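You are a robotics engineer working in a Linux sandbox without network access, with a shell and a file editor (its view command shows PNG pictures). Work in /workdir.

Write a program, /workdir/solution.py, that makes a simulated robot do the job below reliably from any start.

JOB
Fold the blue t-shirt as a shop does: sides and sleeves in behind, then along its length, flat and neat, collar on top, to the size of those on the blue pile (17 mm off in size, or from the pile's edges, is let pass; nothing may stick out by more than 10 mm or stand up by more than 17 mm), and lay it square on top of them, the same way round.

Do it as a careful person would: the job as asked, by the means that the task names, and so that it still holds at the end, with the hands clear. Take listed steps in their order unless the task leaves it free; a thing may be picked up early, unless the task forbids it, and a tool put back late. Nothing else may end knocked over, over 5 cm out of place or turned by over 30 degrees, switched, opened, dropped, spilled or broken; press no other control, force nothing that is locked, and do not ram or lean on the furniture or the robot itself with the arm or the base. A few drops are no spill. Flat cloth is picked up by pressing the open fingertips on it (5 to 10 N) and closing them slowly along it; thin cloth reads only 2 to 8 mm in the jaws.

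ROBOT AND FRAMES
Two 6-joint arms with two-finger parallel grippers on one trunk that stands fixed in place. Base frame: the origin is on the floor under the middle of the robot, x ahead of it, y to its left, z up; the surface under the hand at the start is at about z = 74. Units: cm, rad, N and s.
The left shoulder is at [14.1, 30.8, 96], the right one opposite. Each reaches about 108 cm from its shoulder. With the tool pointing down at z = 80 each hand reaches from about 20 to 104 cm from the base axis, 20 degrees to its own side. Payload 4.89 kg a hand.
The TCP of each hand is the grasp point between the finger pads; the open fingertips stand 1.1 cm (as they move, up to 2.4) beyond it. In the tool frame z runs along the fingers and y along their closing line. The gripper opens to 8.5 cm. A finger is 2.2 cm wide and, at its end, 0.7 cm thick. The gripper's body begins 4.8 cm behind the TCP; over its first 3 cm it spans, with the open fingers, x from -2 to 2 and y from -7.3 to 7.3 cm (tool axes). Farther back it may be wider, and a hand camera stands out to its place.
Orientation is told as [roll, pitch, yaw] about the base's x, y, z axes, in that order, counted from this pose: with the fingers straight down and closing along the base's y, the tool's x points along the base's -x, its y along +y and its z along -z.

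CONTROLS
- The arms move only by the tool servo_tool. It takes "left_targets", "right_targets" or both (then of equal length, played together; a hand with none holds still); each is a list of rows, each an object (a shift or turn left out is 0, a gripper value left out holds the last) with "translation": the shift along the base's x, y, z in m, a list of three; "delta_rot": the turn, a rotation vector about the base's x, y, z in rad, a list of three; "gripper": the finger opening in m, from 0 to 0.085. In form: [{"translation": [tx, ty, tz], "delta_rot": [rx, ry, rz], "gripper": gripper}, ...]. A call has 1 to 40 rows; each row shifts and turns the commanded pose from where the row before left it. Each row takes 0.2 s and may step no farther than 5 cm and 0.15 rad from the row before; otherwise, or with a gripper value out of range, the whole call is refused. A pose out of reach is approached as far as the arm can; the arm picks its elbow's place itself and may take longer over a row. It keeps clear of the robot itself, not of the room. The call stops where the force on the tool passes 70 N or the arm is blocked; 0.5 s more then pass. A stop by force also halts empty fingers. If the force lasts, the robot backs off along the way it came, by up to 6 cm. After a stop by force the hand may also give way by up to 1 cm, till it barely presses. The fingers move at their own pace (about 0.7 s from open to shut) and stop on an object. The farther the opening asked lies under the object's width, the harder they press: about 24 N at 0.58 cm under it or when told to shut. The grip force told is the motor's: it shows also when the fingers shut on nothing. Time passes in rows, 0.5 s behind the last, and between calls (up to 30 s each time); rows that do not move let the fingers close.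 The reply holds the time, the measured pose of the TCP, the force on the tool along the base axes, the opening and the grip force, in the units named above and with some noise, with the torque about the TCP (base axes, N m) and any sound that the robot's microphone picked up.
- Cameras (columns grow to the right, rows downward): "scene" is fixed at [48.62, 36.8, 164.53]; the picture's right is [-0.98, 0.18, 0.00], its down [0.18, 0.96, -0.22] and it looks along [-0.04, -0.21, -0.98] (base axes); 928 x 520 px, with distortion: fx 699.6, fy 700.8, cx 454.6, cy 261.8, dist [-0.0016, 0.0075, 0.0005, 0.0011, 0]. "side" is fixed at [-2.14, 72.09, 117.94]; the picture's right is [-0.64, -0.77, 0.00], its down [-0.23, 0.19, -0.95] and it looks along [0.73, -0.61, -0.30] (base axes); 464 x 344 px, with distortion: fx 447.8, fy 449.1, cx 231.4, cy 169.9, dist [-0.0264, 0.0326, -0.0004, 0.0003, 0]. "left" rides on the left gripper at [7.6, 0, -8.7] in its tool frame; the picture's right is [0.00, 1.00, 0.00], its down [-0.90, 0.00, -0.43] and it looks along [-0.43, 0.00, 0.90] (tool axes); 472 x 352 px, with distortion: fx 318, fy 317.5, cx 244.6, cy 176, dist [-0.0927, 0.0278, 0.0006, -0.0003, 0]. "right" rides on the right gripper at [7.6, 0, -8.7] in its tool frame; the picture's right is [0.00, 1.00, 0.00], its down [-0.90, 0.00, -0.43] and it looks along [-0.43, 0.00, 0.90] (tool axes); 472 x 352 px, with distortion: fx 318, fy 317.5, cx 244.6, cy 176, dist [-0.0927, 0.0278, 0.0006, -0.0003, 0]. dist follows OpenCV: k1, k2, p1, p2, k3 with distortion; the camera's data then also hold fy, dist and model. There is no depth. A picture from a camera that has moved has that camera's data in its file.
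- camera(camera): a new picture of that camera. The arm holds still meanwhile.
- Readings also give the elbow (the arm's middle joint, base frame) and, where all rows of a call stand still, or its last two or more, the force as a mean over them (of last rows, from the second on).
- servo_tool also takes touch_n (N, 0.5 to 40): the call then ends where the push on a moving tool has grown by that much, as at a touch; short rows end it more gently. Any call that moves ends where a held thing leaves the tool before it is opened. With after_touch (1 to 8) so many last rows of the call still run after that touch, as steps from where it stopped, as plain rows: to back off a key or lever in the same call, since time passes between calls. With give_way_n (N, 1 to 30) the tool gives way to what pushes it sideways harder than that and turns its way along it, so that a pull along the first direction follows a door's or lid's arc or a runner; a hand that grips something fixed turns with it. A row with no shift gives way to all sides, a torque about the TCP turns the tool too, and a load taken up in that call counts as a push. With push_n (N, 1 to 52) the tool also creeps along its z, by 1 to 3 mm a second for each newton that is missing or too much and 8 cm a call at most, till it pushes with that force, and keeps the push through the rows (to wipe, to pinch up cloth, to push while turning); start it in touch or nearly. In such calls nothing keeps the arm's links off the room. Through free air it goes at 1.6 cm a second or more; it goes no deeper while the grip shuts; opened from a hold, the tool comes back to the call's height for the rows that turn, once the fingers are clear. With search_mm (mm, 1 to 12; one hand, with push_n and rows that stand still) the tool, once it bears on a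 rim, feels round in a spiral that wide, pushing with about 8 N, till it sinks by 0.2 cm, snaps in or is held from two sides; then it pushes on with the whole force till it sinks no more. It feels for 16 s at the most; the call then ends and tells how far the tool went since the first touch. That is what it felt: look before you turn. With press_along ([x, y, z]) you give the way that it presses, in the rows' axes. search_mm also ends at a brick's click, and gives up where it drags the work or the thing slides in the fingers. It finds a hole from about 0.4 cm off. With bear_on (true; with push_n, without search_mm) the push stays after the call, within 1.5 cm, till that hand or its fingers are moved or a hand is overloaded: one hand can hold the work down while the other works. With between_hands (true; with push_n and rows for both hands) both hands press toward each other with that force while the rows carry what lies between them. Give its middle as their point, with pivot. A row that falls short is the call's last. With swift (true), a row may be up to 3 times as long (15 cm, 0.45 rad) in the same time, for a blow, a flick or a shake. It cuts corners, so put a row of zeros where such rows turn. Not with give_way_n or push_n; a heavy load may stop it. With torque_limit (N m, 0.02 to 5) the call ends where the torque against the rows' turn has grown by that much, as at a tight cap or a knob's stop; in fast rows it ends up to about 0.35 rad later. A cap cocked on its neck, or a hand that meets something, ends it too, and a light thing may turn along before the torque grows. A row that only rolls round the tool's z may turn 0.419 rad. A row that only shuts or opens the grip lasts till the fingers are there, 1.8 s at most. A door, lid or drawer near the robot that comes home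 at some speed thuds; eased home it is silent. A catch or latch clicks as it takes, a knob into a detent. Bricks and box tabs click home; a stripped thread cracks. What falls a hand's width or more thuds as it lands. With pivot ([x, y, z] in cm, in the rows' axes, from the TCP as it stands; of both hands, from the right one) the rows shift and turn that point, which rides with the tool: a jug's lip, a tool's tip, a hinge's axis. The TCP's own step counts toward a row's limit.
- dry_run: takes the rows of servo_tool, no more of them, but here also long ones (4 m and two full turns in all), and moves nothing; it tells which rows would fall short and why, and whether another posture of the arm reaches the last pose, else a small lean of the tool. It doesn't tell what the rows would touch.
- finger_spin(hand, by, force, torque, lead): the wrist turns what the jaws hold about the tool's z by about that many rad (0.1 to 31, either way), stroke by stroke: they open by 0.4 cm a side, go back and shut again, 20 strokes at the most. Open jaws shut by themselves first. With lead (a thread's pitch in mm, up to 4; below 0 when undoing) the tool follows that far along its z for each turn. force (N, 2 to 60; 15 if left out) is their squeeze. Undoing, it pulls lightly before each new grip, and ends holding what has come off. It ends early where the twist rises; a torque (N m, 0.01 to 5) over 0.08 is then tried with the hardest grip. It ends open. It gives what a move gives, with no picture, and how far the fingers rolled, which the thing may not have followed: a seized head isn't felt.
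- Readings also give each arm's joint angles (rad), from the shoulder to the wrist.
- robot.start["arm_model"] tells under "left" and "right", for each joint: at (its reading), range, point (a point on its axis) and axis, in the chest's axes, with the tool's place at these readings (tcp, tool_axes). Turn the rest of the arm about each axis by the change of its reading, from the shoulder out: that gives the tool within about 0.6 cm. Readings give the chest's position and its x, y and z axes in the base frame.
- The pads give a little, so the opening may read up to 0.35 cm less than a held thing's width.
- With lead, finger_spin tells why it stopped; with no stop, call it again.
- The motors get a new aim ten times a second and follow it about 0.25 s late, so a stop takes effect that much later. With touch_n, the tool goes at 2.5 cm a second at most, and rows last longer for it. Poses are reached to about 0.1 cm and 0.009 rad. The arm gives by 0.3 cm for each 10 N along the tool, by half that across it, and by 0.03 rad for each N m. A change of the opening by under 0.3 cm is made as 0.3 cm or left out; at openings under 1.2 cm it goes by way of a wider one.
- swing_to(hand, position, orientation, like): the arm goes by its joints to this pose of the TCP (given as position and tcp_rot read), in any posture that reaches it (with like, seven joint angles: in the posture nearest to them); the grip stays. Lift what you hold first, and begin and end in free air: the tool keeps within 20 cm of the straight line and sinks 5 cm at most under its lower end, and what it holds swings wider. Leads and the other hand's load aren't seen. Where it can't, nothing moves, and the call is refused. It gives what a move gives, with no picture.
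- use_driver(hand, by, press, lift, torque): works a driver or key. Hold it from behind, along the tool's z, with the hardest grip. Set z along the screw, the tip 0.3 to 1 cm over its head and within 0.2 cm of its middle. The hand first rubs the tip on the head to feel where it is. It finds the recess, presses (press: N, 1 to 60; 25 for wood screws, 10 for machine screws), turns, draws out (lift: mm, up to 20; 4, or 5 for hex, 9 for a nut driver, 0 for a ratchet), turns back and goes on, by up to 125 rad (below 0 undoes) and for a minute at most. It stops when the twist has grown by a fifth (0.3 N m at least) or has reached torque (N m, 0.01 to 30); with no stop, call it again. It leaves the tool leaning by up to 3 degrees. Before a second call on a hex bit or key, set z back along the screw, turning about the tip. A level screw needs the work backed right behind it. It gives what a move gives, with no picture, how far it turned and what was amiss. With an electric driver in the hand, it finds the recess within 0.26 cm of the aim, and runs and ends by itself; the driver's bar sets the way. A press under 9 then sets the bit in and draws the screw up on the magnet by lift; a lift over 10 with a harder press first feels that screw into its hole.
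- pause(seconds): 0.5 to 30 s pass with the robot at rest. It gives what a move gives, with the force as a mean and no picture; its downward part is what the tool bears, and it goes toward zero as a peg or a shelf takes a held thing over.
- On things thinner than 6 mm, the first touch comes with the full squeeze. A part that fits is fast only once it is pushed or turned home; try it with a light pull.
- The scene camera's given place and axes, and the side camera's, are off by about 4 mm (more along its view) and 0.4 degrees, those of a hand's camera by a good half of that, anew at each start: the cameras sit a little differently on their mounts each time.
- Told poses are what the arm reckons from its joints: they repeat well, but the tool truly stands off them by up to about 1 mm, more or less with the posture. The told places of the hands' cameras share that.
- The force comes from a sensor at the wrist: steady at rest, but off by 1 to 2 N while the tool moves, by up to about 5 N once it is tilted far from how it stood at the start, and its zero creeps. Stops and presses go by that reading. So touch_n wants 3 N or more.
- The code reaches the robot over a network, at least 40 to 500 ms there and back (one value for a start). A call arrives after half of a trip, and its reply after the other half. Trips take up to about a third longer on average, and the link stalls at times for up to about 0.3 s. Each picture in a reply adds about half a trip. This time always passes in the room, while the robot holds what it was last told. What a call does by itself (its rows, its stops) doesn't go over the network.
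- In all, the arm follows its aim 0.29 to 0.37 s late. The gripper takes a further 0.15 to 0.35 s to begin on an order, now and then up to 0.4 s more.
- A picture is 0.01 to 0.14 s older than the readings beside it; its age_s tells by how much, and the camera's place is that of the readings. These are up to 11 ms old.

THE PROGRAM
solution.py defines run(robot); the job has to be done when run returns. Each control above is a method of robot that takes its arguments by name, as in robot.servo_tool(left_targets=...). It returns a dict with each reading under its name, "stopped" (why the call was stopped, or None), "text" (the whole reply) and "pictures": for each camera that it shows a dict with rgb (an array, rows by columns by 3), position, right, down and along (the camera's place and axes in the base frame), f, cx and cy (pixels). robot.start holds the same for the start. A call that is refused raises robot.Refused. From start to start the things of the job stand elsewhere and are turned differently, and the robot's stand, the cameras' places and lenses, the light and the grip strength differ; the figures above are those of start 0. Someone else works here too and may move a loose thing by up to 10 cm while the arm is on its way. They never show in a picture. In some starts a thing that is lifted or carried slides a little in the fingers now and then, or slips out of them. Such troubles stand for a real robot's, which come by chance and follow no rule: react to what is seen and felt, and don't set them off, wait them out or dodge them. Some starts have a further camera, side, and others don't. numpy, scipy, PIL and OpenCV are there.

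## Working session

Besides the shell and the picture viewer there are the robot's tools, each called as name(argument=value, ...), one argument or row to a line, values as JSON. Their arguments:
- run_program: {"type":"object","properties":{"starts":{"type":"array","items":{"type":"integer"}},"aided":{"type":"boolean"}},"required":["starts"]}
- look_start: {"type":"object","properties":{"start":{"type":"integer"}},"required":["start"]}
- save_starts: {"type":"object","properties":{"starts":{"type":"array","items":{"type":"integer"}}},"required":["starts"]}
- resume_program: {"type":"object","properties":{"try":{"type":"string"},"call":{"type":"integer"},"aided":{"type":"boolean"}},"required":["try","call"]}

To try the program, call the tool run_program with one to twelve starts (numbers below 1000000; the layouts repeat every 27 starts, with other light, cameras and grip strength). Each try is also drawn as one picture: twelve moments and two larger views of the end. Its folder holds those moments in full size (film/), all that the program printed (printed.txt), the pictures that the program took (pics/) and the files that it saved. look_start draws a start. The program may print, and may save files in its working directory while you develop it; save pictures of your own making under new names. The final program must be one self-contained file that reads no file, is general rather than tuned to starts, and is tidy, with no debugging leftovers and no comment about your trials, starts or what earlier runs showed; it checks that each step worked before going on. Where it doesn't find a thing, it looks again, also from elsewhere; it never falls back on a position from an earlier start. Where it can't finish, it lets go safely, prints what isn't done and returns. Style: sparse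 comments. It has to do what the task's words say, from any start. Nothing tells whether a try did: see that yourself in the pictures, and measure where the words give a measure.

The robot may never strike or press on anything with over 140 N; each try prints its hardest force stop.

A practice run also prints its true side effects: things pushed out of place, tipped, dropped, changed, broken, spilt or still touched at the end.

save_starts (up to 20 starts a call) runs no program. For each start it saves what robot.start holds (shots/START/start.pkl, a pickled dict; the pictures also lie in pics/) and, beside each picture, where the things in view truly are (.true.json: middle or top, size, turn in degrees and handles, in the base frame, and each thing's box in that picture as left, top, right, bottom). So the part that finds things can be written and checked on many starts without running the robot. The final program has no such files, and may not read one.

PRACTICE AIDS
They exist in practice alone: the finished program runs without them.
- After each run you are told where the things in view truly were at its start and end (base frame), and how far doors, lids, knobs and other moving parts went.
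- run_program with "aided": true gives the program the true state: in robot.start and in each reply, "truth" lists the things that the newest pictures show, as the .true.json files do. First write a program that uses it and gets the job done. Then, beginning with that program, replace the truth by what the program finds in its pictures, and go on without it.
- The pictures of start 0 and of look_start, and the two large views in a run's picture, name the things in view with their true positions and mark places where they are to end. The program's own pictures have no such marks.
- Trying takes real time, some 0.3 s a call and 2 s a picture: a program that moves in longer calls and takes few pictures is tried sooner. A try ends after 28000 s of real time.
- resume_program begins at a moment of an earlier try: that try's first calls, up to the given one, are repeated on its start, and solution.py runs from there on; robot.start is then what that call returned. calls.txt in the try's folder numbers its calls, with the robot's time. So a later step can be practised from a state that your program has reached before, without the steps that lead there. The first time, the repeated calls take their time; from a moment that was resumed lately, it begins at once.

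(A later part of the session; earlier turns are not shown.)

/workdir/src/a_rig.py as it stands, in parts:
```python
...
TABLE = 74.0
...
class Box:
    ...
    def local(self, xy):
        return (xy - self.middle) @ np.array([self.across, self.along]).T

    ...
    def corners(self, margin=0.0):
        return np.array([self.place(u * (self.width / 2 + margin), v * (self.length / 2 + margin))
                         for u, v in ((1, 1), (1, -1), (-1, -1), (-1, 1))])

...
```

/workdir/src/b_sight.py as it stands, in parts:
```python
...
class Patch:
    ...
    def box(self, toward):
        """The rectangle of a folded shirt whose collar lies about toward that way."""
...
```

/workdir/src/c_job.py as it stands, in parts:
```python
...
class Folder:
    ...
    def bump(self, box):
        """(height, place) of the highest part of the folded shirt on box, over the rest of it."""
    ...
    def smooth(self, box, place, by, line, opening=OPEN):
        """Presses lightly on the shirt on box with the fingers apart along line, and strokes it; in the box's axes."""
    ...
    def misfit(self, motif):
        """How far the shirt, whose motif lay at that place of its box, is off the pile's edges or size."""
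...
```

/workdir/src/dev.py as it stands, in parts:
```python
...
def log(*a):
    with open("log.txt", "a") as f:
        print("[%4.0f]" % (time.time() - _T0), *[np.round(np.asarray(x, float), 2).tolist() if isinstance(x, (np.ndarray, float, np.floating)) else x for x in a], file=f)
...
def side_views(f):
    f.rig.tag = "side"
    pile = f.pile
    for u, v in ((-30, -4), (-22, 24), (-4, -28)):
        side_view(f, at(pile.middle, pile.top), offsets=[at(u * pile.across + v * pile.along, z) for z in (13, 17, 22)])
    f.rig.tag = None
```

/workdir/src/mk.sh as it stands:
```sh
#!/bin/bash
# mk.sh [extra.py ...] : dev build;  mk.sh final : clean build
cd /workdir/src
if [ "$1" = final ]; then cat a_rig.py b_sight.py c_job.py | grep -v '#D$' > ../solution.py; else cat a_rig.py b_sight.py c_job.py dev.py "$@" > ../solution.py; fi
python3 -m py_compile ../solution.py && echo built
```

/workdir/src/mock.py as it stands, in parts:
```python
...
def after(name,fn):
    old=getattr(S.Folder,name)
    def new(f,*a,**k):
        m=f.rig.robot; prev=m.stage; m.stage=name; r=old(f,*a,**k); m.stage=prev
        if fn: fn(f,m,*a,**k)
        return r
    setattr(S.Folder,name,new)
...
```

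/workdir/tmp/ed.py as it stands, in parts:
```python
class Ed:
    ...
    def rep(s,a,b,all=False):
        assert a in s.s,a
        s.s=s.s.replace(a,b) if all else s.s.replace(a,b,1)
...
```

```bash
cd /workdir; sed -n 360,700p src/c_job.py
```

```text
            keys = [both(end + way * d, TABLE + z, span) for d, z in ((-1.2, 3.2), (3, 3.2), (4, 9))]
            self.release({h: [key[h] for key in keys] for h in HANDS})
        else:
            rig.servo({h: [nudge(0, gripper=0.035), nudge(0), nudge(0)] for h in HANDS})
            rig.move({h: [key] for h, key in both(end + way * 3, TABLE + 9, span, -way * 0.5).items()})
        self.trail = -way * AHEAD

    def lay_by(self, patch, spots, by_hem=False):
        """Lays the shirt anew by two spots (place, way inward), front down if that shows; tells whether it did."""
        deeper = 0.9 * (self.misses % 4)
        ways = self.rig.choose([pinch_job(xy + deeper * inward, inward, 4.0) for xy, inward in spots])
        if ways is None:
            self.shove(patch)
            return False
        if not self.grasp(ways, 4.0, patch):
            self.misses += 1
            return False
        self.misses = 0
        left, right = (ways[h][1][0][:2] for h in HANDS)
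        body_ahead = perp(left - right) @ (patch.middle - right) < 0
        self.seen_at = self.spot + [SHIRT_LENGTH / 2, 0]
        self.hang_and_lay(-1 if by_hem and body_ahead == (patch.motif is None) else 1, by_hem)
        return True

    def shove(self, patch):
        """Slides the shirt toward the middle of the spot."""
        way = self.spot + [SHIRT_LENGTH / 2, 0] - patch.middle
        self.slide(Box(patch.middle, AHEAD), [patch.middle + unit(way) * np.clip(norm(way), 7, 22)], thick=8)

    def stretch(self, patch, shirt):
        """Presses on both sides where the body is narrowest and draws them apart, which opens a pleat."""
        low, high = (widths(patch, shirt, np.arange(v, v + 9)).mean() for v in (3, 12))
        rows = np.array([7.0, 16.0]) + 5 * (high < low - 0.2)
        pull = np.clip(BODY_WIDTH - min(low, high), 0, 5) / 2 + 0.7
        jobs = []
        for side in (1, -1):
            a, b = (shirt.place(side * (patch.extent(shirt, 0, side, v) - 0.5), v) for v in rows)
            jobs.append([(cost, [footing((a + b) / 2 + d * side * shirt.across, R, OPEN) for d in (0, pull)])
                         for cost, R in stances(b - a)])
        ways = self.rig.choose(jobs)
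        moves = ways and self.press(ways, OPEN, patch, 6.0)
        log("stretch", low, high, pull, bool(moves))  #D
        if moves:
            for h, ((p, _), (q, _)) in ways.items():
                moves[h] += [nudge((q - p) / 4)] * 4 + [nudge(0), nudge(UP), nudge(4 * UP)]
            self.rig.servo(moves)

    def spread(self, afresh):
        """Lays the shirt out flat on its front; gives its patch and box."""
        by_hem, stretched = 0, False
        for attempt in range(16):
            patch = self.shirt(50.0, 0.8) if attempt == 0 else self.shirt(64.0)
            hems = patch.hems() if patch.area > 0.35 * SHIRT_LENGTH ** 2 else []
            fit, hem = max(hems, key=lambda option: option[0] - 0.01 * abs(option[1].width - HEM_WIDTH), default=(0, None))
            shirt = patch.spread(hem) if fit > 0.85 else None
            log("spread", attempt, patch.area, np.array([e[0] for e in hems[:3]]), fit, patch.motif, patch.outline[:, 0].min() - self.edge)  #D
            placed = norm(patch.middle - self.spot - [SHIRT_LENGTH / 2, 0]) < 9 and (attempt > 0 or not afresh)
            if shirt and placed and lies_flat(patch, shirt, 0.3 * stretched + 0.15 * max(attempt - 5, 0)):
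                return patch, shirt
            stretched = bool(shirt) and not stretched and 26 < shirt.width < BODY_WIDTH - 0.4
            try:
                if patch.outline[:, 0].min() < self.edge + 0.4:
                    self.shove(patch)
                    stretched = False
                elif stretched:
                    self.stretch(patch, shirt)
                elif fit > 0.8 and by_hem < (3 if fit > 0.92 else 1):
                    spots = [(patch.corner(hem, side) - 1.9 * side * hem.across, hem.along) for side in (1, -1)]
                    by_hem += self.lay_by(patch, spots, True)
                elif self.lay_by(patch, [(tip + 0.7 * patch.inward(tip), patch.inward(tip)) for tip in loose_corners(patch, self.trail)]):
                    by_hem = 0
            except Trouble as trouble:
                log("trouble", str(trouble))  #D
                self.set_down()
                by_hem = 0
        raise Trouble("the shirt could not be spread")

    # Folding

    def fold_side(self, patch, shirt, side, creases, wipe):
        """Folds one side with its sleeve in, over a crease that far from the middle at the hem and at the sleeve."""
        sleeve = np.arange(29.6, 34.7, 0.5)
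        out = np.minimum(patch.extent(shirt, 0, side, sleeve), patch.extent(shirt, 0, side, sleeve + 1.4))
        rows = np.array([2.0, sleeve[(out + 0.35 * sleeve).argmax()]])

        def other_edges():
            return np.append(patch.extent(shirt, 0, -side, rows), patch.extent(shirt, 1, -1, -side * 5))

        for attempt in range(5):
            beyond = patch.extent(shirt, 0, side, rows) - creases
            log("beyond", side, beyond, rows)  #D
            if beyond.max() < 3:
                return patch
            opening = 2.8 + 0.7 * attempt
            ways = self.rig.choose([
                fold_job(shirt.place(side * (crease + b), v), -side * shirt.across, b, drift * shirt.along,
                         twists=(0, 0.25, -0.25, 0.5, -0.5), land=1.3, bite=1.8 + 0.4 * attempt, opening=opening,
                         scoop=0.1, wipe=wipe)
                for v, crease, b, drift in zip(rows, creases, beyond, (-0.35, 0.35)) if b >= 3])
            if ways is None:
                raise Trouble("the hands can't reach the shirt's side")
            before = other_edges()
            self.fold(ways, patch, opening, 3.0)
            self.seen_at = shirt.place(0, SHIRT_LENGTH / 2)
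            patch = self.shirt(58.0)
            log("kept", other_edges() - before)  #D
            if abs(other_edges() - before).max() > 4:
                raise Trouble("the shirt didn't stay in its place while it was folded")
        raise Trouble("a side of the shirt could not be folded in")

    def fold_sides(self, patch, shirt):
        """Folds the left side in, then the right one, so that the strip narrows a little toward the hem."""
        half = self.pile.width / 2 + SIDE_ALLOWANCE
        patch = self.fold_side(patch, shirt, 1, half + np.array([0.0, 0.5]), wipe=1.35)
        rows = np.linspace(0.07, 0.82, 30) * SHIRT_LENGTH
        slope, shift = np.polyfit(rows, patch.extent(shirt, 0, 1, rows) - half + 0.1, 1)
        log("first crease", slope, shift)  #D
        shirt = Box(shirt.place(shift, 0), shirt.along + slope * shirt.across)
        patch = self.fold_side(patch, shirt, -1, half - np.array([0.55, 0.05]), wipe=1.9)
        strip = patch.box(shirt.along)
        log("widths", widths(patch, strip, np.linspace(-15, 15, 7)))  #D
        if abs(widths(patch, strip, np.linspace(-15, 15, 7)) - 2 * half - 0.5).max() > 1.8:
            raise Trouble("the sides were not folded in evenly")
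        return patch, strip

    def fold_length(self, patch, strip):
        """Folds the collar's half over the hem's; gives the patch and box of the folded shirt."""
        for _ in range(5):
            log("strip", strip.middle, np.degrees(bearing(strip.along)), strip.width, strip.length)  #D
            crease = max(strip.length, SHIRT_LENGTH + 0.4) - strip.length / 2 - self.pile.length - LENGTH_ALLOWANCE
            jobs = []
            for side in (1, -1):
                u = side * (min(patch.extent(strip, 0, side, strip.length / 2 - 6), strip.width / 2) - 1.8)
                v = patch.extent(strip, 1, 1, u)
                outward = side * np.sign(strip.across[1]) * np.array([0, 0.25, 0.5])
                jobs.append(fold_job(strip.place(u, v), -strip.along, v - crease, (0.35 * side + SKEW) * strip.across,
                                     twists=outward, land=2.2, bite=4.0, opening=5.2, scoop=0.15, wipe=2.2))
            ways = self.rig.choose(jobs)
            if ways is None:
                self.shove(patch)
            elif self.fold(ways, patch, 5.2, 4.0):
                self.seen_at = strip.place(0, crease - self.pile.length / 2)
                patch, box = self.folded()
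                if self.bump(box)[0] > 2.0:
                    raise Trouble("the folded shirt isn't flat")
                return patch, box
            patch = self.shirt(58.0)
            strip = patch.box(strip.along)
        raise Trouble("the shirt could not be folded along its length")

    def folded(self, slack=0.0):
        """Looks at the folded shirt and checks its size and shape; gives its patch and box."""
        patch = self.shirt(42.0, 1.4)
        if patch.motif is None:
            raise Trouble("the folded shirt doesn't show its front")
        box = patch.box(patch.middle - patch.motif)
        beyond = (abs(box.local(patch.outline)) - [box.width / 2, box.length / 2]).max()
        log("package", box.middle, np.degrees(bearing(box.along)), box.width, box.length, box.local(patch.motif), patch.squareness, beyond)  #D
        off = max(abs(box.width + 0.4 - self.pile.width), abs(box.length - 0.4 - self.pile.length))
        if off > 1.3 + slack or beyond > 1.2 + slack or patch.squareness < 0.87 - 0.04 * slack:
            raise Trouble("the folded shirt isn't of the pile's size and shape")
        return patch, box

    # Stacking

    def drag_job(self, box):
        """Ways that pinch the middle of the edge that faces the pile and draw the shirt onto the pile."""
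        pile, u = self.goal(), box.width / 2 - 3.5
        grip, end = box.place(u, 0.2), pile.place(u + DRAG_LAG, -0.1)
        there = unit(end - grip)
        tips = [at(grip + 0.5 * there, TABLE + 4), at(grip + 3.5 * there, pile.top + 2.3),
                at(grip + 8.5 * there, pile.top + 6.2), at(end - 3.4 * there, pile.top + 6.2),
                at(end - 0.9 * there, pile.top + 3.1), at(end, pile.top + 1.6)]
        roll = spin(at(pile.across, 0), -0.15)
        job = []
        for tilt, side, lean in itertools.product(np.arange(0.2, 0.65, 0.1), (1, -1), np.arange(-3, 4) * 0.16):
            R, S = (pointing(at(lean * b.along - np.tan(t) * b.across, -1), bearing(b.across) + side * np.pi / 2)
                    for b, t in ((box, tilt), (pile, min(tilt, 0.35))))
            way = [footing(grip + (DRAG_OPENING / 2 * np.cos(tilt) - 0.5) * box.across, R, DRAG_OPENING),
                   footing(grip + 0.3 * box.across, R)]
            way += map(tip_pose, tips, (R, roll @ R, roll @ R, roll @ S, roll @ S, S))
            way += [(way[-1][0] + at(d * pile.across, z), S) for d, z in ((-0.45, 0.25), (-0.4, 0.4), (1.5, 6))]
            job.append((abs(tilt - 0.5) + abs(lean) + 0.02 * abs(yaw_of(R)), way))
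        return job

    def goal(self):
        """Where the shirt is aimed: on the pile, turned against the turn that it takes while it is drawn."""
        return Box(self.pile.middle, heading(bearing(self.pile.along) - DRAG_TURN), top=self.pile.top)

    def stage(self, box):
        """How far to the right of the pile's middle the shirt must lie for a hand to draw it onto the pile."""
        goal = self.goal()
        for reach in (self.pile.width + box.width) / 2 + np.arange(7, 14, 0.5):
            places = [Box(goal.place(d - reach, 0), goal.along, box.width, box.length) for d in (-0.8, 0.8)]
            if all(self.rig.choose([self.drag_job(place)]) for place in places):
                return reach
        raise Trouble("there is no room to draw the shirt onto the pile")

    def line_up(self, patch, box):
        """Turns the folded shirt the pile's way round and slides it beside the pile; gives its patch, box and the way on."""
        for _ in range(6):
            goal, reach = self.goal(), self.stage(box)
            u, v = goal.local(box.middle)
            turn = wrap(bearing(goal.along) - bearing(box.along))
            log("off stage", u + reach, v, turn, reach)  #D
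            if abs(v) < 1.2 and abs(turn) < 0.05 and abs(u + reach) < 3:
                ways = self.rig.choose([self.drag_job(box)])
                if ways:
                    return patch, box, ways
            angle = np.arctan2(v, -u)
            first = np.sign(angle) * max(abs(angle) - np.arccos(min(reach / np.hypot(u, v), 1)), 0)
            path = [goal.place(-reach * np.cos(a), reach * np.sin(a)) for a in np.linspace(first, 0, 1 + int(abs(first) / 0.2 + 0.8))]
            there = path[0] - box.middle
            if abs(turn) > 0.6:
                path, there = [], unit(there) * np.clip(norm(there) - 5, 0, 16)
            self.slide(box, [*np.linspace(box.middle, box.middle + there, 6)[1:], *path[1:]], turn)
            if path:
                self.measure_pile(goal.middle)
            patch, box = self.folded(0.6)
        raise Trouble("the folded shirt could not be lined up with the pile")

    def smooth(self, box, place, by, line, opening=OPEN):
        """Presses lightly on the shirt on box with the fingers apart along line, and strokes it; in the box's axes."""
        rig = self.rig
        by, line = (box.place(*v) - box.middle for v in (by, line))
        ways = rig.choose([[(cost, [tip_pose(at(box.place(*place), box.top + z), R, opening) for z in (5.2, 1.3)])
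                            for cost, R in stances(line)]])
        log("smooth", place, bool(ways))  #D
        for hand, way in (ways or {}).items():
            rig.travel({hand: way[0], OTHER[hand]: rig.park(hand, way)}, grip=opening)
            rig.move({hand: way[1:]}, speed=0.3, touch_n=3)
            log("touch at", rig.pose(hand)[0][2] - tip_length(opening) - box.top, rig.push(hand))  #D
            rig.servo({hand: [nudge(at(by, 0) / 3)] * 3 + [nudge(UP), nudge(4 * UP)]})

    def pat(self, side):
        """Pats one side of the shirt flush with the pile, at its fold and at its shoulder."""
        rig, pile = self.rig, self.pile
        out, on = at(side * pile.across, 0), at(pile.along, 0)
        flush = at(pile.place(side * (pile.width / 2 + 1.4), -4.5), pile.top)
        tips = [flush + d * out + v * on + z * UP for d, v, z in ((4, 0, 5.5), (0, 0, 2), (0, 7.7, 2), (4, 7.7, 2))]
        ways = rig.choose([[(cost, [tip_pose(tip, R, OPEN) for tip in tips])
                            for cost, R in stances(pile.along) if R[2, 2] < -0.99]])
        log("pat", side, bool(ways))  #D
        for hand, way in (ways or {}).items():
            rig.travel({hand: way[0], OTHER[hand]: rig.park(hand, way)}, grip=OPEN)
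            pat = [d * out for d in (0, -2, -1.2, -0.8, 0, 0, 4)]
            rig.servo({hand: [nudge(step) for step in [-3.25 * UP] * 2 + pat + [3.85 * on] * 2 + pat + [4 * UP] * 2]})

    def neaten(self):
        """Strokes the sides and the pinched shoulder flat and pats the sides flush."""
        self.smooth(self.pile, (5.5, -3.2), by=(1.3, 0), line=(0, 1))
        self.smooth(self.pile, (-6.2, -4.0), by=(-1.0, 0), line=(0, 1))
        self.smooth(self.pile, (5.2, 3.0), by=(0, 1.8), line=(1, 0), opening=4.5)
        self.pat(1)
        self.pat(-1)

    def stack(self, patch, box):
        """Draws the folded shirt onto the pile by a pinch through both its halves and neatens it there."""
        for least in (0.55, 0.5, 0.45, 0.3):
            patch, box, ways = self.line_up(patch, box)
            if self.grasp(ways, DRAG_OPENING, patch, push=5.0, least=least):
                break
            patch, box = self.folded(1.0)
            self.smooth(box, (5.5, -3.0), by=(1.2, 0), line=(0, 1))
            patch, box = self.folded(0.6)
        else:
            raise Trouble("the folded shirt could not be pinched")
        self.on_pile = True
        self.carry({h: way[2:-3] for h, way in ways.items()}, 2.5)
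        self.release(ways, 3.5)
        motif = box.local(patch.motif)
        if self.misfit(motif) > 3.2:
            raise Trouble("the shirt didn't land on the pile")
        self.neaten()
        if self.misfit(motif) > 1.8:
            raise Trouble("the shirt doesn't lie square on the pile")
        if self.bump(self.pile)[0] > 1.5:
            raise Trouble("the shirt doesn't lie flat on the pile")

    def misfit(self, motif):
        """How far the shirt, whose motif lay at that place of its box, is off the pile's edges or size."""
        pile = self.pile
        patch = self.find(pile.middle, pile.top - TABLE + 36, pile.top + 1.6, hide_pile=False, ahead=pile.along)
        outline = pile.local(patch.outline)
        beyond = np.array([outline.max(0), -outline.min(0)]) - [pile.width / 2, pile.length / 2]
        box = patch.box(pile.along)  #D
        log("on pile", pile.local(box.middle), np.degrees(wrap(bearing(box.along) - bearing(pile.along))), box.width, box.length, patch.motif is not None and pile.local(patch.motif) - motif, beyond.T)  #D
        if patch.motif is None:
            return np.inf
        return max(beyond.max(), beyond.sum(0).max() - 0.6, *abs(pile.local(patch.motif) - motif))

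    def take_off(self):
        """Draws the shirt off the pile to the free part of the table."""
        pile = self.pile
        for attempt in range(3):
            beside = [p for p in self.look(pile.place(-14, 0), 54.0, TABLE + 1).patches(40) if norm(p.middle - pile.middle) < 38]
            if beside:
                patch = max(beside, key=lambda p: p.area)
                tip = patch.outline[norm(patch.outline - pile.middle).argmax()]
                job = pinch_job(tip + (2 + attempt) * patch.inward(tip), patch.inward(tip), 5.0)
            else:
                job = pinch_job(pile.place(4 + attempt - pile.width / 2, 0), pile.across, 5.0, pile.top - TABLE + 0.6)
            ways = self.rig.choose([job])
            log("take off", bool(beside), bool(ways))  #D
            if ways and self.grasp(ways, 5.0):
                (hand, way), = ways.items()
                self.seen_at = pile.middle + 55 * unit(self.spot + [12, -15] - pile.middle)
                self.carry({hand: [way[2], self.rig.reaching(hand, at(self.seen_at, pile.top + 8), way[2][1])]}, 3.5)
                self.set_down()
                self.on_pile = False
                return self.measure_pile(pile.middle)
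        raise Trouble("the shirt lies askew on the pile and can't be taken off")

    def work(self):
        """Does the job; what doesn't come out right is spread and folded anew."""
        self.survey()
        for attempt in range(ATTEMPTS):
            try:
                if self.on_pile:
                    self.take_off()
                patch, shirt = self.spread(afresh=attempt > 0)
                return self.stack(*self.fold_length(*self.fold_sides(patch, shirt)))
            except Trouble as trouble:
                log("again:", str(trouble))  #D
                if attempt == ATTEMPTS - 1:
                    raise
                self.set_down()

    def withdraw(self):
        self.set_down()
        self.rig.travel({hand: self.rig.home(hand) for hand in HANDS})


def run(robot):
    folder = Folder(robot)
    for step in (folder.work, folder.withdraw):
        try:
            step()
        except Trouble as trouble:
            print("Not done:", trouble)
```

```bash
cd /workdir; for f in dev.py mock.py v1.py view.py stereo.py; do echo "### $f"; cat src/$f; done; cat tmp/ed.py
```

```text
### dev.py


import time, pickle, json, traceback
_T0 = time.time()
CAP = 3000
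class TimeUp(Exception): pass
def log(*a):
    with open("log.txt", "a") as f:
        print("[%4.0f]" % (time.time() - _T0), *[np.round(np.asarray(x, float), 2).tolist() if isinstance(x, (np.ndarray, float, np.floating)) else x for x in a], file=f)
_servo = Rig.servo
def _logged(self, rows, **o):
    _servo(self, rows, **o)
    r = self.last
    if time.time() - _T0 > CAP: raise TimeUp()
    self.calls = getattr(self, "calls", 0) + 1
    extra = [l for l in r["text"].split("\n") if l and not l.startswith(("left_", "right_", "chest", "time", "left joints", "right joints"))]
    log("#%d t=%.1f n=%d" % (self.calls, r["time"], len(next(iter(rows.values())))), o or "", *[(h[0], r[h + "_position"], r[h + "_opening"], r[h + "_contact_force"]) for h in rows], *extra)
Rig.servo = _logged
def _picture(self, camera):
    r = self.robot.camera(camera=camera)
    self.calls = getattr(self, "calls", 0) + 1
    t = [x for x in r.get("truth") or [] if x["name"] == "blue t-shirt"]
    log("#%d pic" % self.calls, camera, *[(x["centre"], x["top_z"]) for x in t])
    pic = r["pictures"][camera]
    if type(self.robot).__name__ != "Mock":
        pickle.dump(dict(pic=pic, pose=self.pose(camera) if camera in HANDS else None, truth=r.get("truth"), camera=camera, tag=getattr(self, "tag", None), by=[f.name for f in traceback.extract_stack()][-7:-1]), open("p%03d.pkl" % self.calls, "wb"))
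    return pic
Rig.picture = _picture
_ARM = {'left': {'point': [[6.0, 42.0, 0.0], [8.95, 28.52, 0.0], [8.95, 28.52, 0.0], [3.4, 40.71, 42.41], [40.27, 48.77, 31.8], [42.98, 36.36, 31.8], [52.76, 38.49, 21.81]], 'axis': [[0.0, 0.0, -1.0], [-0.2134, 0.977, 0.0], [0.0, 0.0, 0.0], [-0.2134, 0.977, 0.0], [0.2134, -0.977, 0.0], [0.977, 0.2134, 0.0008], [-0.0009, 0.0005, 1.0]], 'tcp': [52.77, 38.49, 7.6]}, 'right': {'point': [[6.0, -42.0, 0.0], [3.12, -28.5, 0.0], [3.12, -28.5, 0.0], [14.6, -39.45, 41.55], [51.75, -31.52, 31.87], [49.1, -19.1, 31.87], [58.86, -17.02, 21.85]], 'axis': [[0.0, 0.0, 1.0], [-0.2087, 0.978, 0.0], [0.0, 0.0, 0.0], [-0.2087, 0.978, 0.0], [0.2087, -0.978, 0.0], [-0.978, -0.2087, 0.0019], [-0.0019, -0.0004, -1.0]], 'tcp': [58.83, -17.02, 7.64]}}
_init = Rig.__init__
def _init2(self, robot):
    robot.start.setdefault("arm_model", _ARM)
    robot.start.setdefault("chest position", [0, 0, 96])
    _init(self, robot)
Rig.__init__ = _init2
def side_view(f, target, offsets=((-8, -30, 12),)):
    rig = f.rig
    for off in offsets:
        eye = np.asarray(target) + off
        for hand in HANDS:
            d = unit((np.asarray(target) - eye)[:2])
            for a in (0, .5, -.5, 1, -1, 1.57, -1.57, np.pi):
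                along = unit(target - eye); right = unit(cross(along, UP)); down = cross(along, right)
                right, down = right * np.cos(a) + down * np.sin(a), down * np.cos(a) - right * np.sin(a)
                R = Rot.from_matrix(np.column_stack([right, down, along]) @ CAMERA_AXES.T).as_matrix()
                pose = eye - R @ CAMERA_AT, R
                if R[2, 2] < -0.6 and pose[0][2] > 87 and all(rig.balls(hand, (pose[0] + k * UP, R)) is not None for k in (0, 3)) and rig.spares_other(hand, [pose]):
                    other = HANDS[hand == "left"]
                    rig.travel({hand: pose, other: rig.park(hand, [pose])})
                    rig.picture(hand)
                    return

def relief_views(f, middle, z, ahead=AHEAD, height=31):
    rig = f.rig
    views = {hand: f.viewpoint(hand, middle, z - TABLE + height, ahead) for hand in HANDS}
    hand = min(HANDS, key=lambda h: views[h][0] - 0.1 * SIDE[h] * (middle[1] + 12))
    other = HANDS[hand == "left"]
    p, R = views[hand][1]
    rig.travel({hand: (p, R), other: rig.home(other, middle[1])}, grip=OPEN)
    for a, b in ((0, 0), (-3, 5), (2, 6), (2, -6), (-3, -5)):
        q = p + at(a * ahead + b * perp(ahead), 0)
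        if rig.balls(hand, (q, R)) is not None:
            rig.move({hand: [(q, R)] * 2}); rig.picture(hand)

def with_relief(name, where, tag=None):
    old = getattr(Folder, name)
    def new(f, *a, **k):
        r = old(f, *a, **k)
        f.rig.tag = tag or name; relief_views(f, *where(f, r)); f.rig.tag = None
        log("relief", name)
        return r
    setattr(Folder, name, new)
def all_reliefs():
    with_relief("fold_sides", lambda f, r: (r[1].place(0, 9), 76))
    with_relief("line_up", lambda f, r: (r[1].middle, 76.5, r[1].along))

def side_views(f):
    f.rig.tag = "side"
    pile = f.pile
    for u, v in ((-30, -4), (-22, 24), (-4, -28)):
        side_view(f, at(pile.middle, pile.top), offsets=[at(u * pile.across + v * pile.along, z) for z in (13, 17, 22)])
    f.rig.tag = None
### mock.py
import pickle,json,glob,sys,os,time,numpy as np,cv2
from scipy.spatial.transform import Rotation as Rot
sys.path.insert(0,'/workdir')
import solution as S
EDGE={0:29,1:39,2:54,3:24,4:39,5:34,6:34,7:29,8:29,9:19,10:29,11:34,12:24,13:49,14:19,15:24,16:19,17:34,18:39,19:34,20:34,21:34,22:29,23:39,24:34,25:24,26:44}
HALF=[(16,0),(16,24.8),(16.5,25.2),(20,24.7),(23.2,33),(15,37.8),(8.3,40),(5.5,41.4),(3.9,42.7),(0,42)]
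FLAT=np.array(HALF+[(-u,v) for u,v in HALF[::-1]])
_d=pickle.load(open('/workdir/runs/006_start4/p002.pkl','rb'))
_P=S.Plan(_d['pic'],S.unhidden(_d['pic'],S.finger_blocks(_d['pose'],8.5)),(63.6,10.2),74.8)
HEAP=min(_P.patches(),key=lambda p:S.norm(p.middle-(63.6,10.2))).outline[::4]-(63.6,10.2)
class Mock:
    mock=1
    class Refused(Exception): pass
    def __init__(s,n):
        s.n=n; s.start=pickle.load(open(f'/workdir/shots/{n}/start.pkl','rb'))
        T={}
        for f in glob.glob(f'/workdir/shots/{n}/pics/*.true.json'):
            for t in json.load(open(f))['things']: T[(t['name'],tuple(t['centre']))]=t
        truth=list(T.values()); s.r=dict(s.start); s.rig=S.Rig(s); s.t=0; s.warn=[]
        s.pose={h:s.rig.pose(h) for h in S.HANDS}; s.open={h:8.5 for h in S.HANDS}
        t=[t for t in truth if t['name']=='blue t-shirt'][0]
        s.box=S.Box(t['centre'][:2],(1,0)); s.poly=HEAP[:,::-1]; s.motif=None; s.z=74.8
        pile=[t for t in truth if t['name']!='blue t-shirt'] or [dict(centre=[57,76,79],yaw=-80)]
        t=max(pile,key=lambda t:t['centre'][2]); s.pile=S.Box(t['centre'][:2],S.heading(np.radians(t['yaw']+90)),18.3,22.1,80.2)
        s.rig.pile=S.Box(s.pile.middle,s.pile.along,18.9,22.9,80.2); s.rig.wall=EDGE[n%27]+70
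        s.pics=dict(s.start['pictures']); s.calls=0; s.minclear=99; s.stage=''
    def reply(s):
        r=dict(s.r); r['stopped']=None; r['text']=''; r['time']=s.t; r['pictures']={}
        for h in S.HANDS:
            r[h+'_position']=np.round(s.pose[h][0],2).tolist(); r[h+'_tcp_rot']=Rot.from_matrix(s.pose[h][1]@S.DOWN).as_euler('xyz').tolist(); r[h+'_opening']=max(s.open[h],0.6)
        return r
    def servo_tool(s,left_targets=None,right_targets=None,**o):
        s.calls+=1
        rows={h:t for h,t in zip(S.HANDS,(left_targets,right_targets)) if t}
        n=len(next(iter(rows.values()))); assert 1<=n<=40 and all(len(x)==n for x in rows.values())
        if 'touch_n' in o and len(rows)==2: n=min(n,6)
        bad=False
        for i in range(n):
            for h,t in rows.items():
                d=np.array(t[i].get('translation',[0,0,0]))*100; w=np.array(t[i].get('delta_rot',[0,0,0]),float)
                assert np.linalg.norm(d)<=5 and np.linalg.norm(w)<=.15,(d,w)
                if 'gripper' in t[i]: assert 0<=t[i]['gripper']<=0.085; s.open[h]=t[i]['gripper']*100
                s.pose[h]=(s.pose[h][0]+d,Rot.from_rotvec(w).as_matrix()@s.pose[h][1])
            B=[s.rig.balls(h,s.pose[h]) for h in S.HANDS]
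            c=-100 if any(b is None for b in B) else S.gap(*B)
            if c>-50: s.minclear=min(s.minclear,c)
            if c<0 and not bad:
                bad=True; s.warn.append((s.stage,s.calls,i,round(float(c),1),[(h[0],np.round(s.pose[h][0]).tolist(),np.round(s.pose[h][1][:,2],2).tolist(),'reach' if s.rig.arm[h].balls(*s.pose[h]) is None else '') for h,b in zip(S.HANDS,B) if c>-50 or b is None]))
            s.t+=.2
            if 'touch_n' in o and len(rows)==1 and all(s.pose[h][0][2]-S.tip_length(s.open[h])<75 for h in rows): 
                r=s.reply(); r['stopped']='touch'; return r
        s.t+=.8
        return s.reply()
    def camera(s,camera):
        s.calls+=1; s.t+=.4
        pic=dict(s.pics[camera])
        p,R=s.pose[camera]; A=R@S.CAMERA_AXES; pic.update(position=p+R@S.CAMERA_AT,right=A[:,0],down=A[:,1],along=A[:,2])
        im=np.full(pic['rgb'].shape,60,np.uint8)
        def fill(P,z,col):
            P=np.vstack([np.linspace(a,b,12 if len(P)<30 else 2) for a,b in zip(P,np.roll(P,-1,0))]); uv=S.project(pic,np.c_[P,np.full(len(P),z)])
            uv=uv[uv[:,0]>-9000]
            if len(uv): cv2.fillPoly(im,[(uv*16).astype(np.int32)],col,cv2.LINE_AA,4)
        e=EDGE[s.n%27]
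        for y in range(-150,130,20):
            for x in range(0,80,20): fill(np.array([[e+x,y],[e+x+20.3,y],[e+x+20.3,y+20.3],[e+x,y+20.3]],float),74,(150,148,135))
        disc=lambda c: np.array([c+3.2*S.heading(a) for a in np.arange(0,6.28,.5)])
        for z in (74.5,76.5,79.2): fill(s.pile.corners(-.2*(z<79)),z,(45,85,150))
        fill(disc(s.pile.place(0,-3.2)),79.5,(230,170,40))
        fill(s.box.place(s.poly[:,:1],s.poly[:,1:]),s.z,(45,85,150))
        if s.motif is not None: fill(disc(s.box.place(*s.motif)),s.z+1,(230,170,40))
        pic['rgb']=im; r=s.reply(); r['pictures']={camera:pic}; return r
def after(name,fn):
    old=getattr(S.Folder,name)
    def new(f,*a,**k):
        m=f.rig.robot; prev=m.stage; m.stage=name; r=old(f,*a,**k); m.stage=prev
        if fn: fn(f,m,*a,**k)
        return r
    setattr(S.Folder,name,new)
def lay(f,m,way,*a,**k):
    m.z=74.4
    if way>0: m.box=S.Box(f.spot+[7,-6],S.heading(.45)); m.poly=FLAT*[.92,1]
    else: m.box=S.Box(f.spot,(1,0.01)); m.poly=FLAT.copy()
    m.folds=0
def stroke(f,m,*a,**k):
    m.folds+=1
    if m.folds<3:
        m.poly=np.vstack([np.linspace(a,b,6) for a,b in zip(m.poly,np.roll(m.poly,-1,0))]); s=(3-2*m.folds); m.poly[:,0]=s*np.minimum(s*m.poly[:,0],8.7)
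    else:
        m.box=S.Box(m.box.place(0,8.5),-m.box.along); m.poly=S.Box((0,0),(1,0),18.5,22.6).corners()[:,::-1]; m.motif=(0,-3); m.z=75.4
def slide(f,m,box,path,turn=0,**k):
    m.box=S.Box(m.box.middle+path[-1]-box.middle,S.heading(S.bearing(m.box.along)+turn)); m.slides=getattr(m,'slides',0)+1
def release(f,m,ways,*a,**k):
    if next(iter(ways.values()))[-2][0][2]>82 and len(ways)==1: m.box=m.pile; m.z=81.6; m.motif=(0,-3.2)
after('hang_and_lay',lay); after('stroke',stroke); after('slide',slide); after('release',release)
for n in ('grasp','look'): after(n,None)
if __name__=='__main__':
    for n in map(int,sys.argv[1:]):
        os.makedirs(f'/workdir/tmp/mock/{n}',exist_ok=True); os.chdir(f'/workdir/tmp/mock/{n}'); open('log.txt','w')
        m=Mock(n); t0=time.time()
        try: S.run(m)
        except Exception as e:
            import traceback; traceback.print_exc(limit=-3)
        print(n,'t=%.0f'%m.t,'calls',m.calls,'cpu %.0f'%(time.time()-t0),'clear %.1f'%m.minclear,'slides',getattr(m,'slides',0),*m.warn,flush=True)
### v1.py

_run = run
all_reliefs()
_survey = Folder.survey
def _survey2(f):
    _survey(f)
    key = min(VARIANTS, key=lambda k: norm(np.array(PILES[k]) - f.pile.middle))
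    for name, value in VARIANTS[key].items():
        if "." in name:
            a, b = name.split("."); globals()[a][b] = value
        else:
            globals()[name] = value
    log("layout", key, VARIANTS[key]); print("layout", key)
Folder.survey = _survey2
PILES = {0: (51.5,77.9), 1: (73,68.3), 2: (91,40), 3: (57.2,65.9), 4: (68.2,47.5), 6: (59.5,34.8), 7: (53.6,84.5), 8: (49.3,78.3), 9: (48,84.3), 10: (63,74.4), 11: (52.2,73.4), 12: (58.5,65.7), 13: (71.7,32.9), 14: (52.3,75.3), 15: (42.2,21.7), 16: (44.2,68), 17: (58,36.3), 18: (58.6,72.9), 19: (52.7,60.4), 20: (49.4,80.9), 21: (64.2,38), 22: (65,59.9), 23: (63.5,55.6), 24: (66.3,74), 25: (49.4,72.5), 26: (71.5,43)}
A = {"ORDER": "A"}; B = {"ORDER": "B"}; C = {"ORDER": "C"}
VARIANTS = {15: A, 0: B, 3: C, 2: B, 13: C, 7: A, 12: B, 14: C, 17: A, 19: B, 22: C, 24: A}
def _neaten(f, motif):
    pile = f.pile; U, V = pile.across, pile.along
    def see(tag="smooth"):
        if tag == "smooth": f.overhang(motif)
        f.rig.tag = tag; relief_views(f, pile.middle, 82.5, pile.along); f.rig.tag = None
    see("check")
    if ORDER in "AB":
        f.smooth(pile, 5.5, -3.2, 1.3 * U); f.smooth(pile, -6.2, -4.0, -1.0 * U); see()
        if ORDER == "A": f.smooth(pile, 6.0, 1.0, 1.3 * V)
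        else: f.smooth(pile, 5.2, 3.0, 1.8 * V, U, 4.5)
    else:
        f.smooth(pile, 5.5, -0.8, 0.9 * U + 0.9 * V); f.smooth(pile, -6.2, -1.5, -1.0 * U); see()
        f.smooth(pile, 6.0, 0.5, -0.9 * U)
    see()
    f.pat(1); f.pat(-1); see()
    side_views(f)
Folder.neaten = _neaten
def run(robot):
    try:
        _run(robot)
    except TimeUp:
        print("time up")
    print("real", round(time.time() - _T0))
### view.py
import sys,glob,pickle,os
sys.path.insert(0,'/workdir/dev')
exec(open('/workdir/src/a_rig.py').read()+open('/workdir/src/b_sight.py').read())
from sheet import sheet
def load(f):
    d=pickle.load(open(f,'rb')); pic=d['pic']; d['f']=f
    d['free']=unhidden(pic,finger_blocks(d['pose'],8.5)) if d['pose'] is not None else np.full(pic['rgb'].shape[:2],255,np.uint8)
    d['tee']=([t for t in d['truth'] or [] if t['name']=='blue t-shirt'] or [None])[0]
    d['pile']=sorted([t for t in d['truth'] or [] if t['name']!='blue t-shirt'],key=lambda t:-t['centre'][2])
    return d
def pics(run,*names,last=None):
    D=[load(f) for f in sorted(glob.glob(f'/workdir/runs/{run}/p[0-9]*.pkl'))]
    return [d for d in D if 'unmoved' not in d['by'] and any(n in d['by'] for n in names) and (last is None or last in d['by'])]
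def axis_point(pic,z=74.4):
    return (pic['position']+pic['along']*(z-pic['position'][2])/pic['along'][2])[:2]
def plan_of(d,half=30,z=74.4,cell=0.2,mid=None):
    if mid is None:
        mid=axis_point(d['pic'],z)-[5,0]
        B=Plan(d['pic'],d['free'],mid,z).patches()
        if B: mid=min(B,key=lambda b:norm(b.middle-mid)).middle
    return Plan(d['pic'],d['free'],mid,z,half=half,cell=cell)
def patch_of(d,z=74.4):
    P=plan_of(d,40,z); return min(P.patches(),key=lambda b:norm(b.middle-P.xy[200,200]))
def px(P,xy):
    i=(np.asarray(xy)[...,:2]-P.origin)/P.cell; n=P.rgb.shape[0]
    return np.round(np.stack([n-1-i[...,1],n-1-i[...,0]],-1)).astype(np.int32)
def label(d): return d['f'].split('/')[-2].replace('start','s')+' '+d['f'].split('/')[-1][1:4]+(' %.1f'%d['tee']['top_z'] if d['tee'] else '')
def draw(d,half=30,z=74.4,marks=True,mid=None,w=300):
    P=plan_of(d,half,z,2*half/w,mid)
    v=np.ascontiguousarray(P.rgb[::-1,::-1,::-1]); v=cv2.convertScaleAbs(v,alpha=190/np.percentile(v,85))
    if d['tee'] and marks:
        for c,col in zip(d['tee']['own_corners']+[d['tee']['neck']],[(0,0,255),(0,255,0),(255,0,255),(0,255,255),(255,255,255)]): cv2.circle(v,tuple(px(P,c).tolist()),2,col,-1)
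    cv2.putText(v,label(d),(3,14),0,.5,(0,0,0),2)
    return v
def raw(d):
    v=np.ascontiguousarray(d['pic']['rgb'][...,::-1]); v=cv2.convertScaleAbs(v,alpha=190/np.percentile(v,85)); cv2.putText(v,label(d),(3,14),0,.5,(0,255,255),2); return v
def grid(rows,w,out='/workdir/tmp/s.png'):
    n=max(map(len,rows)); blank=np.zeros_like(rows[0][0])
    sheet([x for r in rows for x in r+[blank]*(n-len(r))],out=out,w=w,cols=n,gain=1)
exec(open('/workdir/src/stereo.py').read())
def heat(z,score,base,txt='',lo=0,hi=4.5,w=240,mask=None):
    v=cv2.applyColorMap(np.uint8(np.clip((z-base-lo)/(hi-lo),0,1)*255),cv2.COLORMAP_TURBO); v[score<0.12]//=3
    if mask is not None: v[~mask]//=3
    v=cv2.resize(v,(w,w),interpolation=cv2.INTER_NEAREST); cv2.putText(v,txt,(3,14),0,.45,(255,255,255),1); return v
def allpics(run):
    return [load(f) for f in sorted(glob.glob(f'/workdir/runs/{run}/p[0-9]*.pkl'))]
def stage_pics(run):
    D=allpics(run); plain=[d for d in D if not d.get('tag') and 'unmoved' not in d['by']]
    by=lambda n:[d for d in plain if n in d['by'] and 'measure_pile' not in d['by']]
    return D,by
def relief_of(D,tag,n=-1):
    V=[d for d in D if d.get('tag')==tag]
    if not V: return None
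    groups=[[V[0]]]
    for d in V[1:]:
        if int(d['f'][-7:-4])-int(groups[-1][-1]['f'][-7:-4])>3: groups.append([])
        groups[-1].append(d)
    V=groups[n]; f=V[0]['f'][:-4]+'.rel'
    if os.path.exists(f): return pickle.load(open(f,'rb'))
    base=80.2 if tag in ('check','smooth') else 74.0
    d=V[0]; P=plan_of(d,30,base+1.5); p=min(P.patches(),key=lambda b:norm(b.middle-P.xy[150,150]))
    if p.motif is not None: b=p.box(p.middle-p.motif)
    else: b=Box(axis_point(d['pic'],76)-[3.7,0],AHEAD)
    size=b.width,b.length; b.width=b.length=23
    u,v,z,sc=relief([(x['pic'],x['free']) for x in V],b,np.arange(base-1.5,base+6.5,.1),cell=.15,window=.45)
    pts=np.dstack([b.place(u[...,None],v[...,None]),z]); uv=project(d['pic'],pts).astype(np.float32)
    rgb=cv2.remap(d['pic']['rgb'],uv[...,0],uv[...,1],cv2.INTER_LINEAR)
    eye=P.eye; flat=eye[:2]+(pts[...,:2]-eye[:2])*((P.z-eye[2])/(z-eye[2]))[...,None]
    m=(P.sample(ndi.binary_erosion(p.mask,iterations=2),flat)>.5)&(z>base+.2)
    R=dict(u=u,v=v,z=z-base,sc=sc,m=m,rgb=rgb,top=d['tee']['top_z']-base if d['tee'] else 0,box=b,size=size,d=d['f'])
    pickle.dump({k:x for k,x in R.items() if k!='box'},open(f,'wb')); return R
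def heat_of(R,w=240):
    if R is None: return np.zeros((w,w,3),np.uint8)
    z=R['z'][R['m']]
    return heat(R['z'],R['sc'],0,'med %.1f p99 %.1f T %.1f'%(np.median(z),np.percentile(z,99),R['top']),w=w,mask=R['m'])
### stereo.py
def relief(views, box, levels, margin=2.5, cell=0.15, window=0.55):
    """Height map over box from several (picture, free) views: (u, v, z, score)."""
    u, v = np.meshgrid(np.arange(box.width / 2 + margin, -box.width / 2 - margin, -cell), np.arange(box.length / 2 + margin, -box.length / 2 - margin, -cell))
    xy = box.place(u[..., None], v[..., None])
    grains = []
    for pic, free in views:
        g = np.log(pic["rgb"].astype(np.float32).sum(2) + 10)
        g = cv2.GaussianBlur(g, (0, 0), 0.8) - cv2.GaussianBlur(g, (0, 0), 3.5)
        g /= np.sqrt(cv2.GaussianBlur(g * g, (0, 0), 2.5) + 1e-5)
        grains.append(g * (free > 0))
    score = []
    for z in levels:
        W = []
        for (pic, _), g in zip(views, grains):
            a, b = project(pic, np.dstack([xy, np.full(u.shape, z)])).astype(np.float32).transpose(2, 0, 1)
            W.append(cv2.remap(g, a, b, cv2.INTER_LINEAR))
        W = np.array(W)
        s, q = W.sum(0) ** 2, (W * W).sum(0)
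        blur = lambda x: cv2.GaussianBlur(x, (0, 0), window / cell)
        score.append(blur(s - q) / (blur(q) * (len(W) - 1) + 1e-3))
    score = np.array(score)
    total = np.zeros_like(score)
    dz = abs(np.subtract.outer(levels, levels))
    for axis in (1, 2):
        for flip in (1, -1):
            S = np.moveaxis(score, axis, 0)[::flip]; T = np.moveaxis(total, axis, 0)[::flip]
            run = np.zeros_like(S[0])
            for i in range(len(S)):
                m = run.max(0)
                near = run.copy(); near[1:] = np.maximum(near[1:], run[:-1] - 0.15); near[:-1] = np.maximum(near[:-1], run[1:] - 0.15)
                run = S[i] + np.maximum(near, m - 2.5) - m
                T[i] += run
    k = total.argmax(0)
    return u, v, levels[k], np.take_along_axis(score, k[None], 0)[0]
class Ed:
    def __init__(s,p): s.p='/workdir/src/'+p; s.s=open(s.p).read()
    def rep(s,a,b,all=False):
        assert a in s.s,a
        s.s=s.s.replace(a,b) if all else s.s.replace(a,b,1)
    def between(s,a,b,new):
        i=s.s.index(a); j=s.s.index(b,i); s.s=s.s[:i]+new+s.s[j:]
    def __enter__(s): return s
    def __exit__(s,t,*a):
        if t is None: open(s.p,'w').write(s.s)
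```

```bash
cd /workdir; cp src/c_job.py dev/c_job_022.py
python3 - <<'E'
import sys; sys.path.insert(0,'tmp')
from ed import Ed
with Ed('mock.py') as e:
    e.rep("after('stroke',stroke)","after('fold',stroke)")
    e.rep("for n in ('grasp','look'): after(n,None)","for n in ('grasp','look'): after(n,None)\n_rel=S.relief\nS.relief=lambda views,box,**k:(np.array([box.middle]*3),np.array([1.,1.,1.5]))")
    e.rep("18.5,22.6).corners()","18.0,22.6).corners()")
with Ed('dev.py') as e:
    e.rep("CAP = 3000","CAP = 4200")
E
cat > src/v1.py <<'E'

_run = run
_bump = Folder.bump
def _bump2(f, box):
    f.rig.tag = "check" if box.top > TABLE + 1 else "line_up"
    r = _bump(f, box); f.rig.tag = None; f.last_bump = r
    return r
Folder.bump = _bump2
_stack = Folder.stack
def _stack2(f, patch, box):
    motif = box.local(patch.motif)
    try:
        _stack(f, patch, box)
    except Trouble as t:
        if "flat on the pile" not in str(t): raise
        log("not flat")
    log("DONE")
    h, place = f.last_bump
    if h > 0.75:
        u, v = f.pile.local(place)
        su, sv = np.sign(u), np.sign(v)
        log("aimed", h, u, v)
        if abs(u) / f.pile.width > abs(v) / f.pile.length:
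            f.smooth(f.pile, (np.clip(u, -7, 7), np.clip(v, -8, 8)), by=(-su * 0.0, 1.2 * (sv or 1)), line=(0, 1), opening=2.0)
        else:
            f.smooth(f.pile, (np.clip(u, -7, 7), np.clip(v, -8, 8)), by=(0, 1.2 * (sv or 1)), line=(1, 0), opening=2.0)
        f.misfit(motif); f.bump(f.pile)
    side_views(f)
Folder.stack = _stack2
def run(robot):
    try:
        _run(robot)
    except TimeUp:
        print("time up")
    print("real", round(time.time() - _T0))
E
src/mk.sh v1.py; (time python3 src/mock.py 0 2 13) 2>&1 | cut -c1-900 & (python3 src/mock.py 15 26 4 2>&1 | cut -c1-900); wait; cat tmp/t20.py
```

```text
built
real 5
15 t=260 calls 128 cpu 5 clear 4.6 slides 2 ('', 108, 5, -100.0, [('l', [39.0, 33.0, 80.0], [0.0, 0.0, -1.0], '')]) ('', 110, 5, -100.0, [('l', [37.0, 11.0, 80.0], [-0.0, 0.0, -1.0], '')])
real 10
26 t=254 calls 126 cpu 5 clear 1.8 slides 2 ('', 106, 5, -100.0, [('l', [68.0, 54.0, 80.0], [0.0, 0.0, -1.0], '')]) ('', 108, 5, -100.0, [('l', [66.0, 33.0, 80.0], [-0.0, 0.0, -1.0], '')])
real 15
4 t=254 calls 126 cpu 5 clear 1.8 slides 2 ('', 106, 5, -100.0, [('l', [64.0, 58.0, 80.0], [0.0, 0.0, -1.0], '')]) ('', 108, 5, -100.0, [('l', [63.0, 37.0, 80.0], [-0.0, 0.0, -1.0], '')])
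real 5
0 t=260 calls 128 cpu 5 clear 1.8 slides 2 ('', 106, 5, -100.0, [('l', [46.0, 88.0, 80.0], [-0.0, -0.0, -1.0], '')]) ('', 108, 5, -100.0, [('l', [48.0, 67.0, 80.0], [-0.0, 0.0, -1.0], '')])
real 11
2 t=261 calls 135 cpu 6 clear 1.4 slides 2 ('', 119, 5, -100.0, [('l', [86.0, 50.0, 80.0], [0.0, 0.0, -1.0], '')])
real 16
13 t=265 calls 138 cpu 5 clear 4.9 slides 2 ('', 118, 5, -100.0, [('l', [71.0, 45.0, 80.0], [0.0, -0.0, -1.0], '')]) ('', 120, 5, -100.0, [('l', [64.0, 24.0, 80.0], [0.0, -0.0, -1.0], '')])

real	0m16.878s
user	0m15.852s
sys	0m0.644s
import sys,pickle; sys.path.insert(0,'/workdir'); sys.path.insert(0,'/workdir/src')
import numpy as np, solution as S, mock
from solution import *
np.set_printoptions(precision=2,suppress=True,linewidth=200)
S.log=lambda *a:None
def setup(n):
    m=mock.Mock(n); f=Folder(m); f.edge=mock.EDGE[n]; f.rig.wall=f.edge+68; f.pile=m.pile; f.rig.pile=Box(m.pile.middle,m.pile.along,19.8,23.8,80.2)
    y=min(0.0,f.pile.corners()[:,1].min()-29); c=18+np.sqrt(max(29**2-max(30-abs(y),0)**2,16**2))
    f.spot=np.array([max(np.clip(46,f.edge+2.5,f.edge+9),c),y]); return f
def describe(ways,inward):
    out=[]
    for h in HANDS:
        if h in ways:
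            R=ways[h][0][1]; E=ways[h][-4][1]; c=R[:2,1]*np.sign(R[:2,1]@inward)
            e=ways[h][-2][1][:2,1]; e=e*np.sign(e@inward); out.append('%s end %.2f tw %.2f lean %.2f last %.2f'%(h[0],wrap(bearing(e)-bearing(inward)),wrap(bearing(c)-bearing(inward)),np.arcsin(R[2,0])*np.sign(R[:2,0]@[0,1]),np.arcsin(E[:2,2]@-inward)))
    return ' | '.join(out)
if __name__=='__main__':
  for n in range(27):
    f=setup(n); strip=Box(f.spot+[22,0],AHEAD,17.3,43.4); crease=strip.length/2-22.3-1.6
    jobs=[fold_job(strip.place(s*6.8,19.5),-strip.along,19.5-crease,s*.35*strip.across,**LENGTH_FOLD) for s in (1,-1)]
    w=f.rig.choose(jobs)
    print(n,f.edge,f.pile.middle,f.spot,describe(w,-strip.along) if w else None,flush=True)
```

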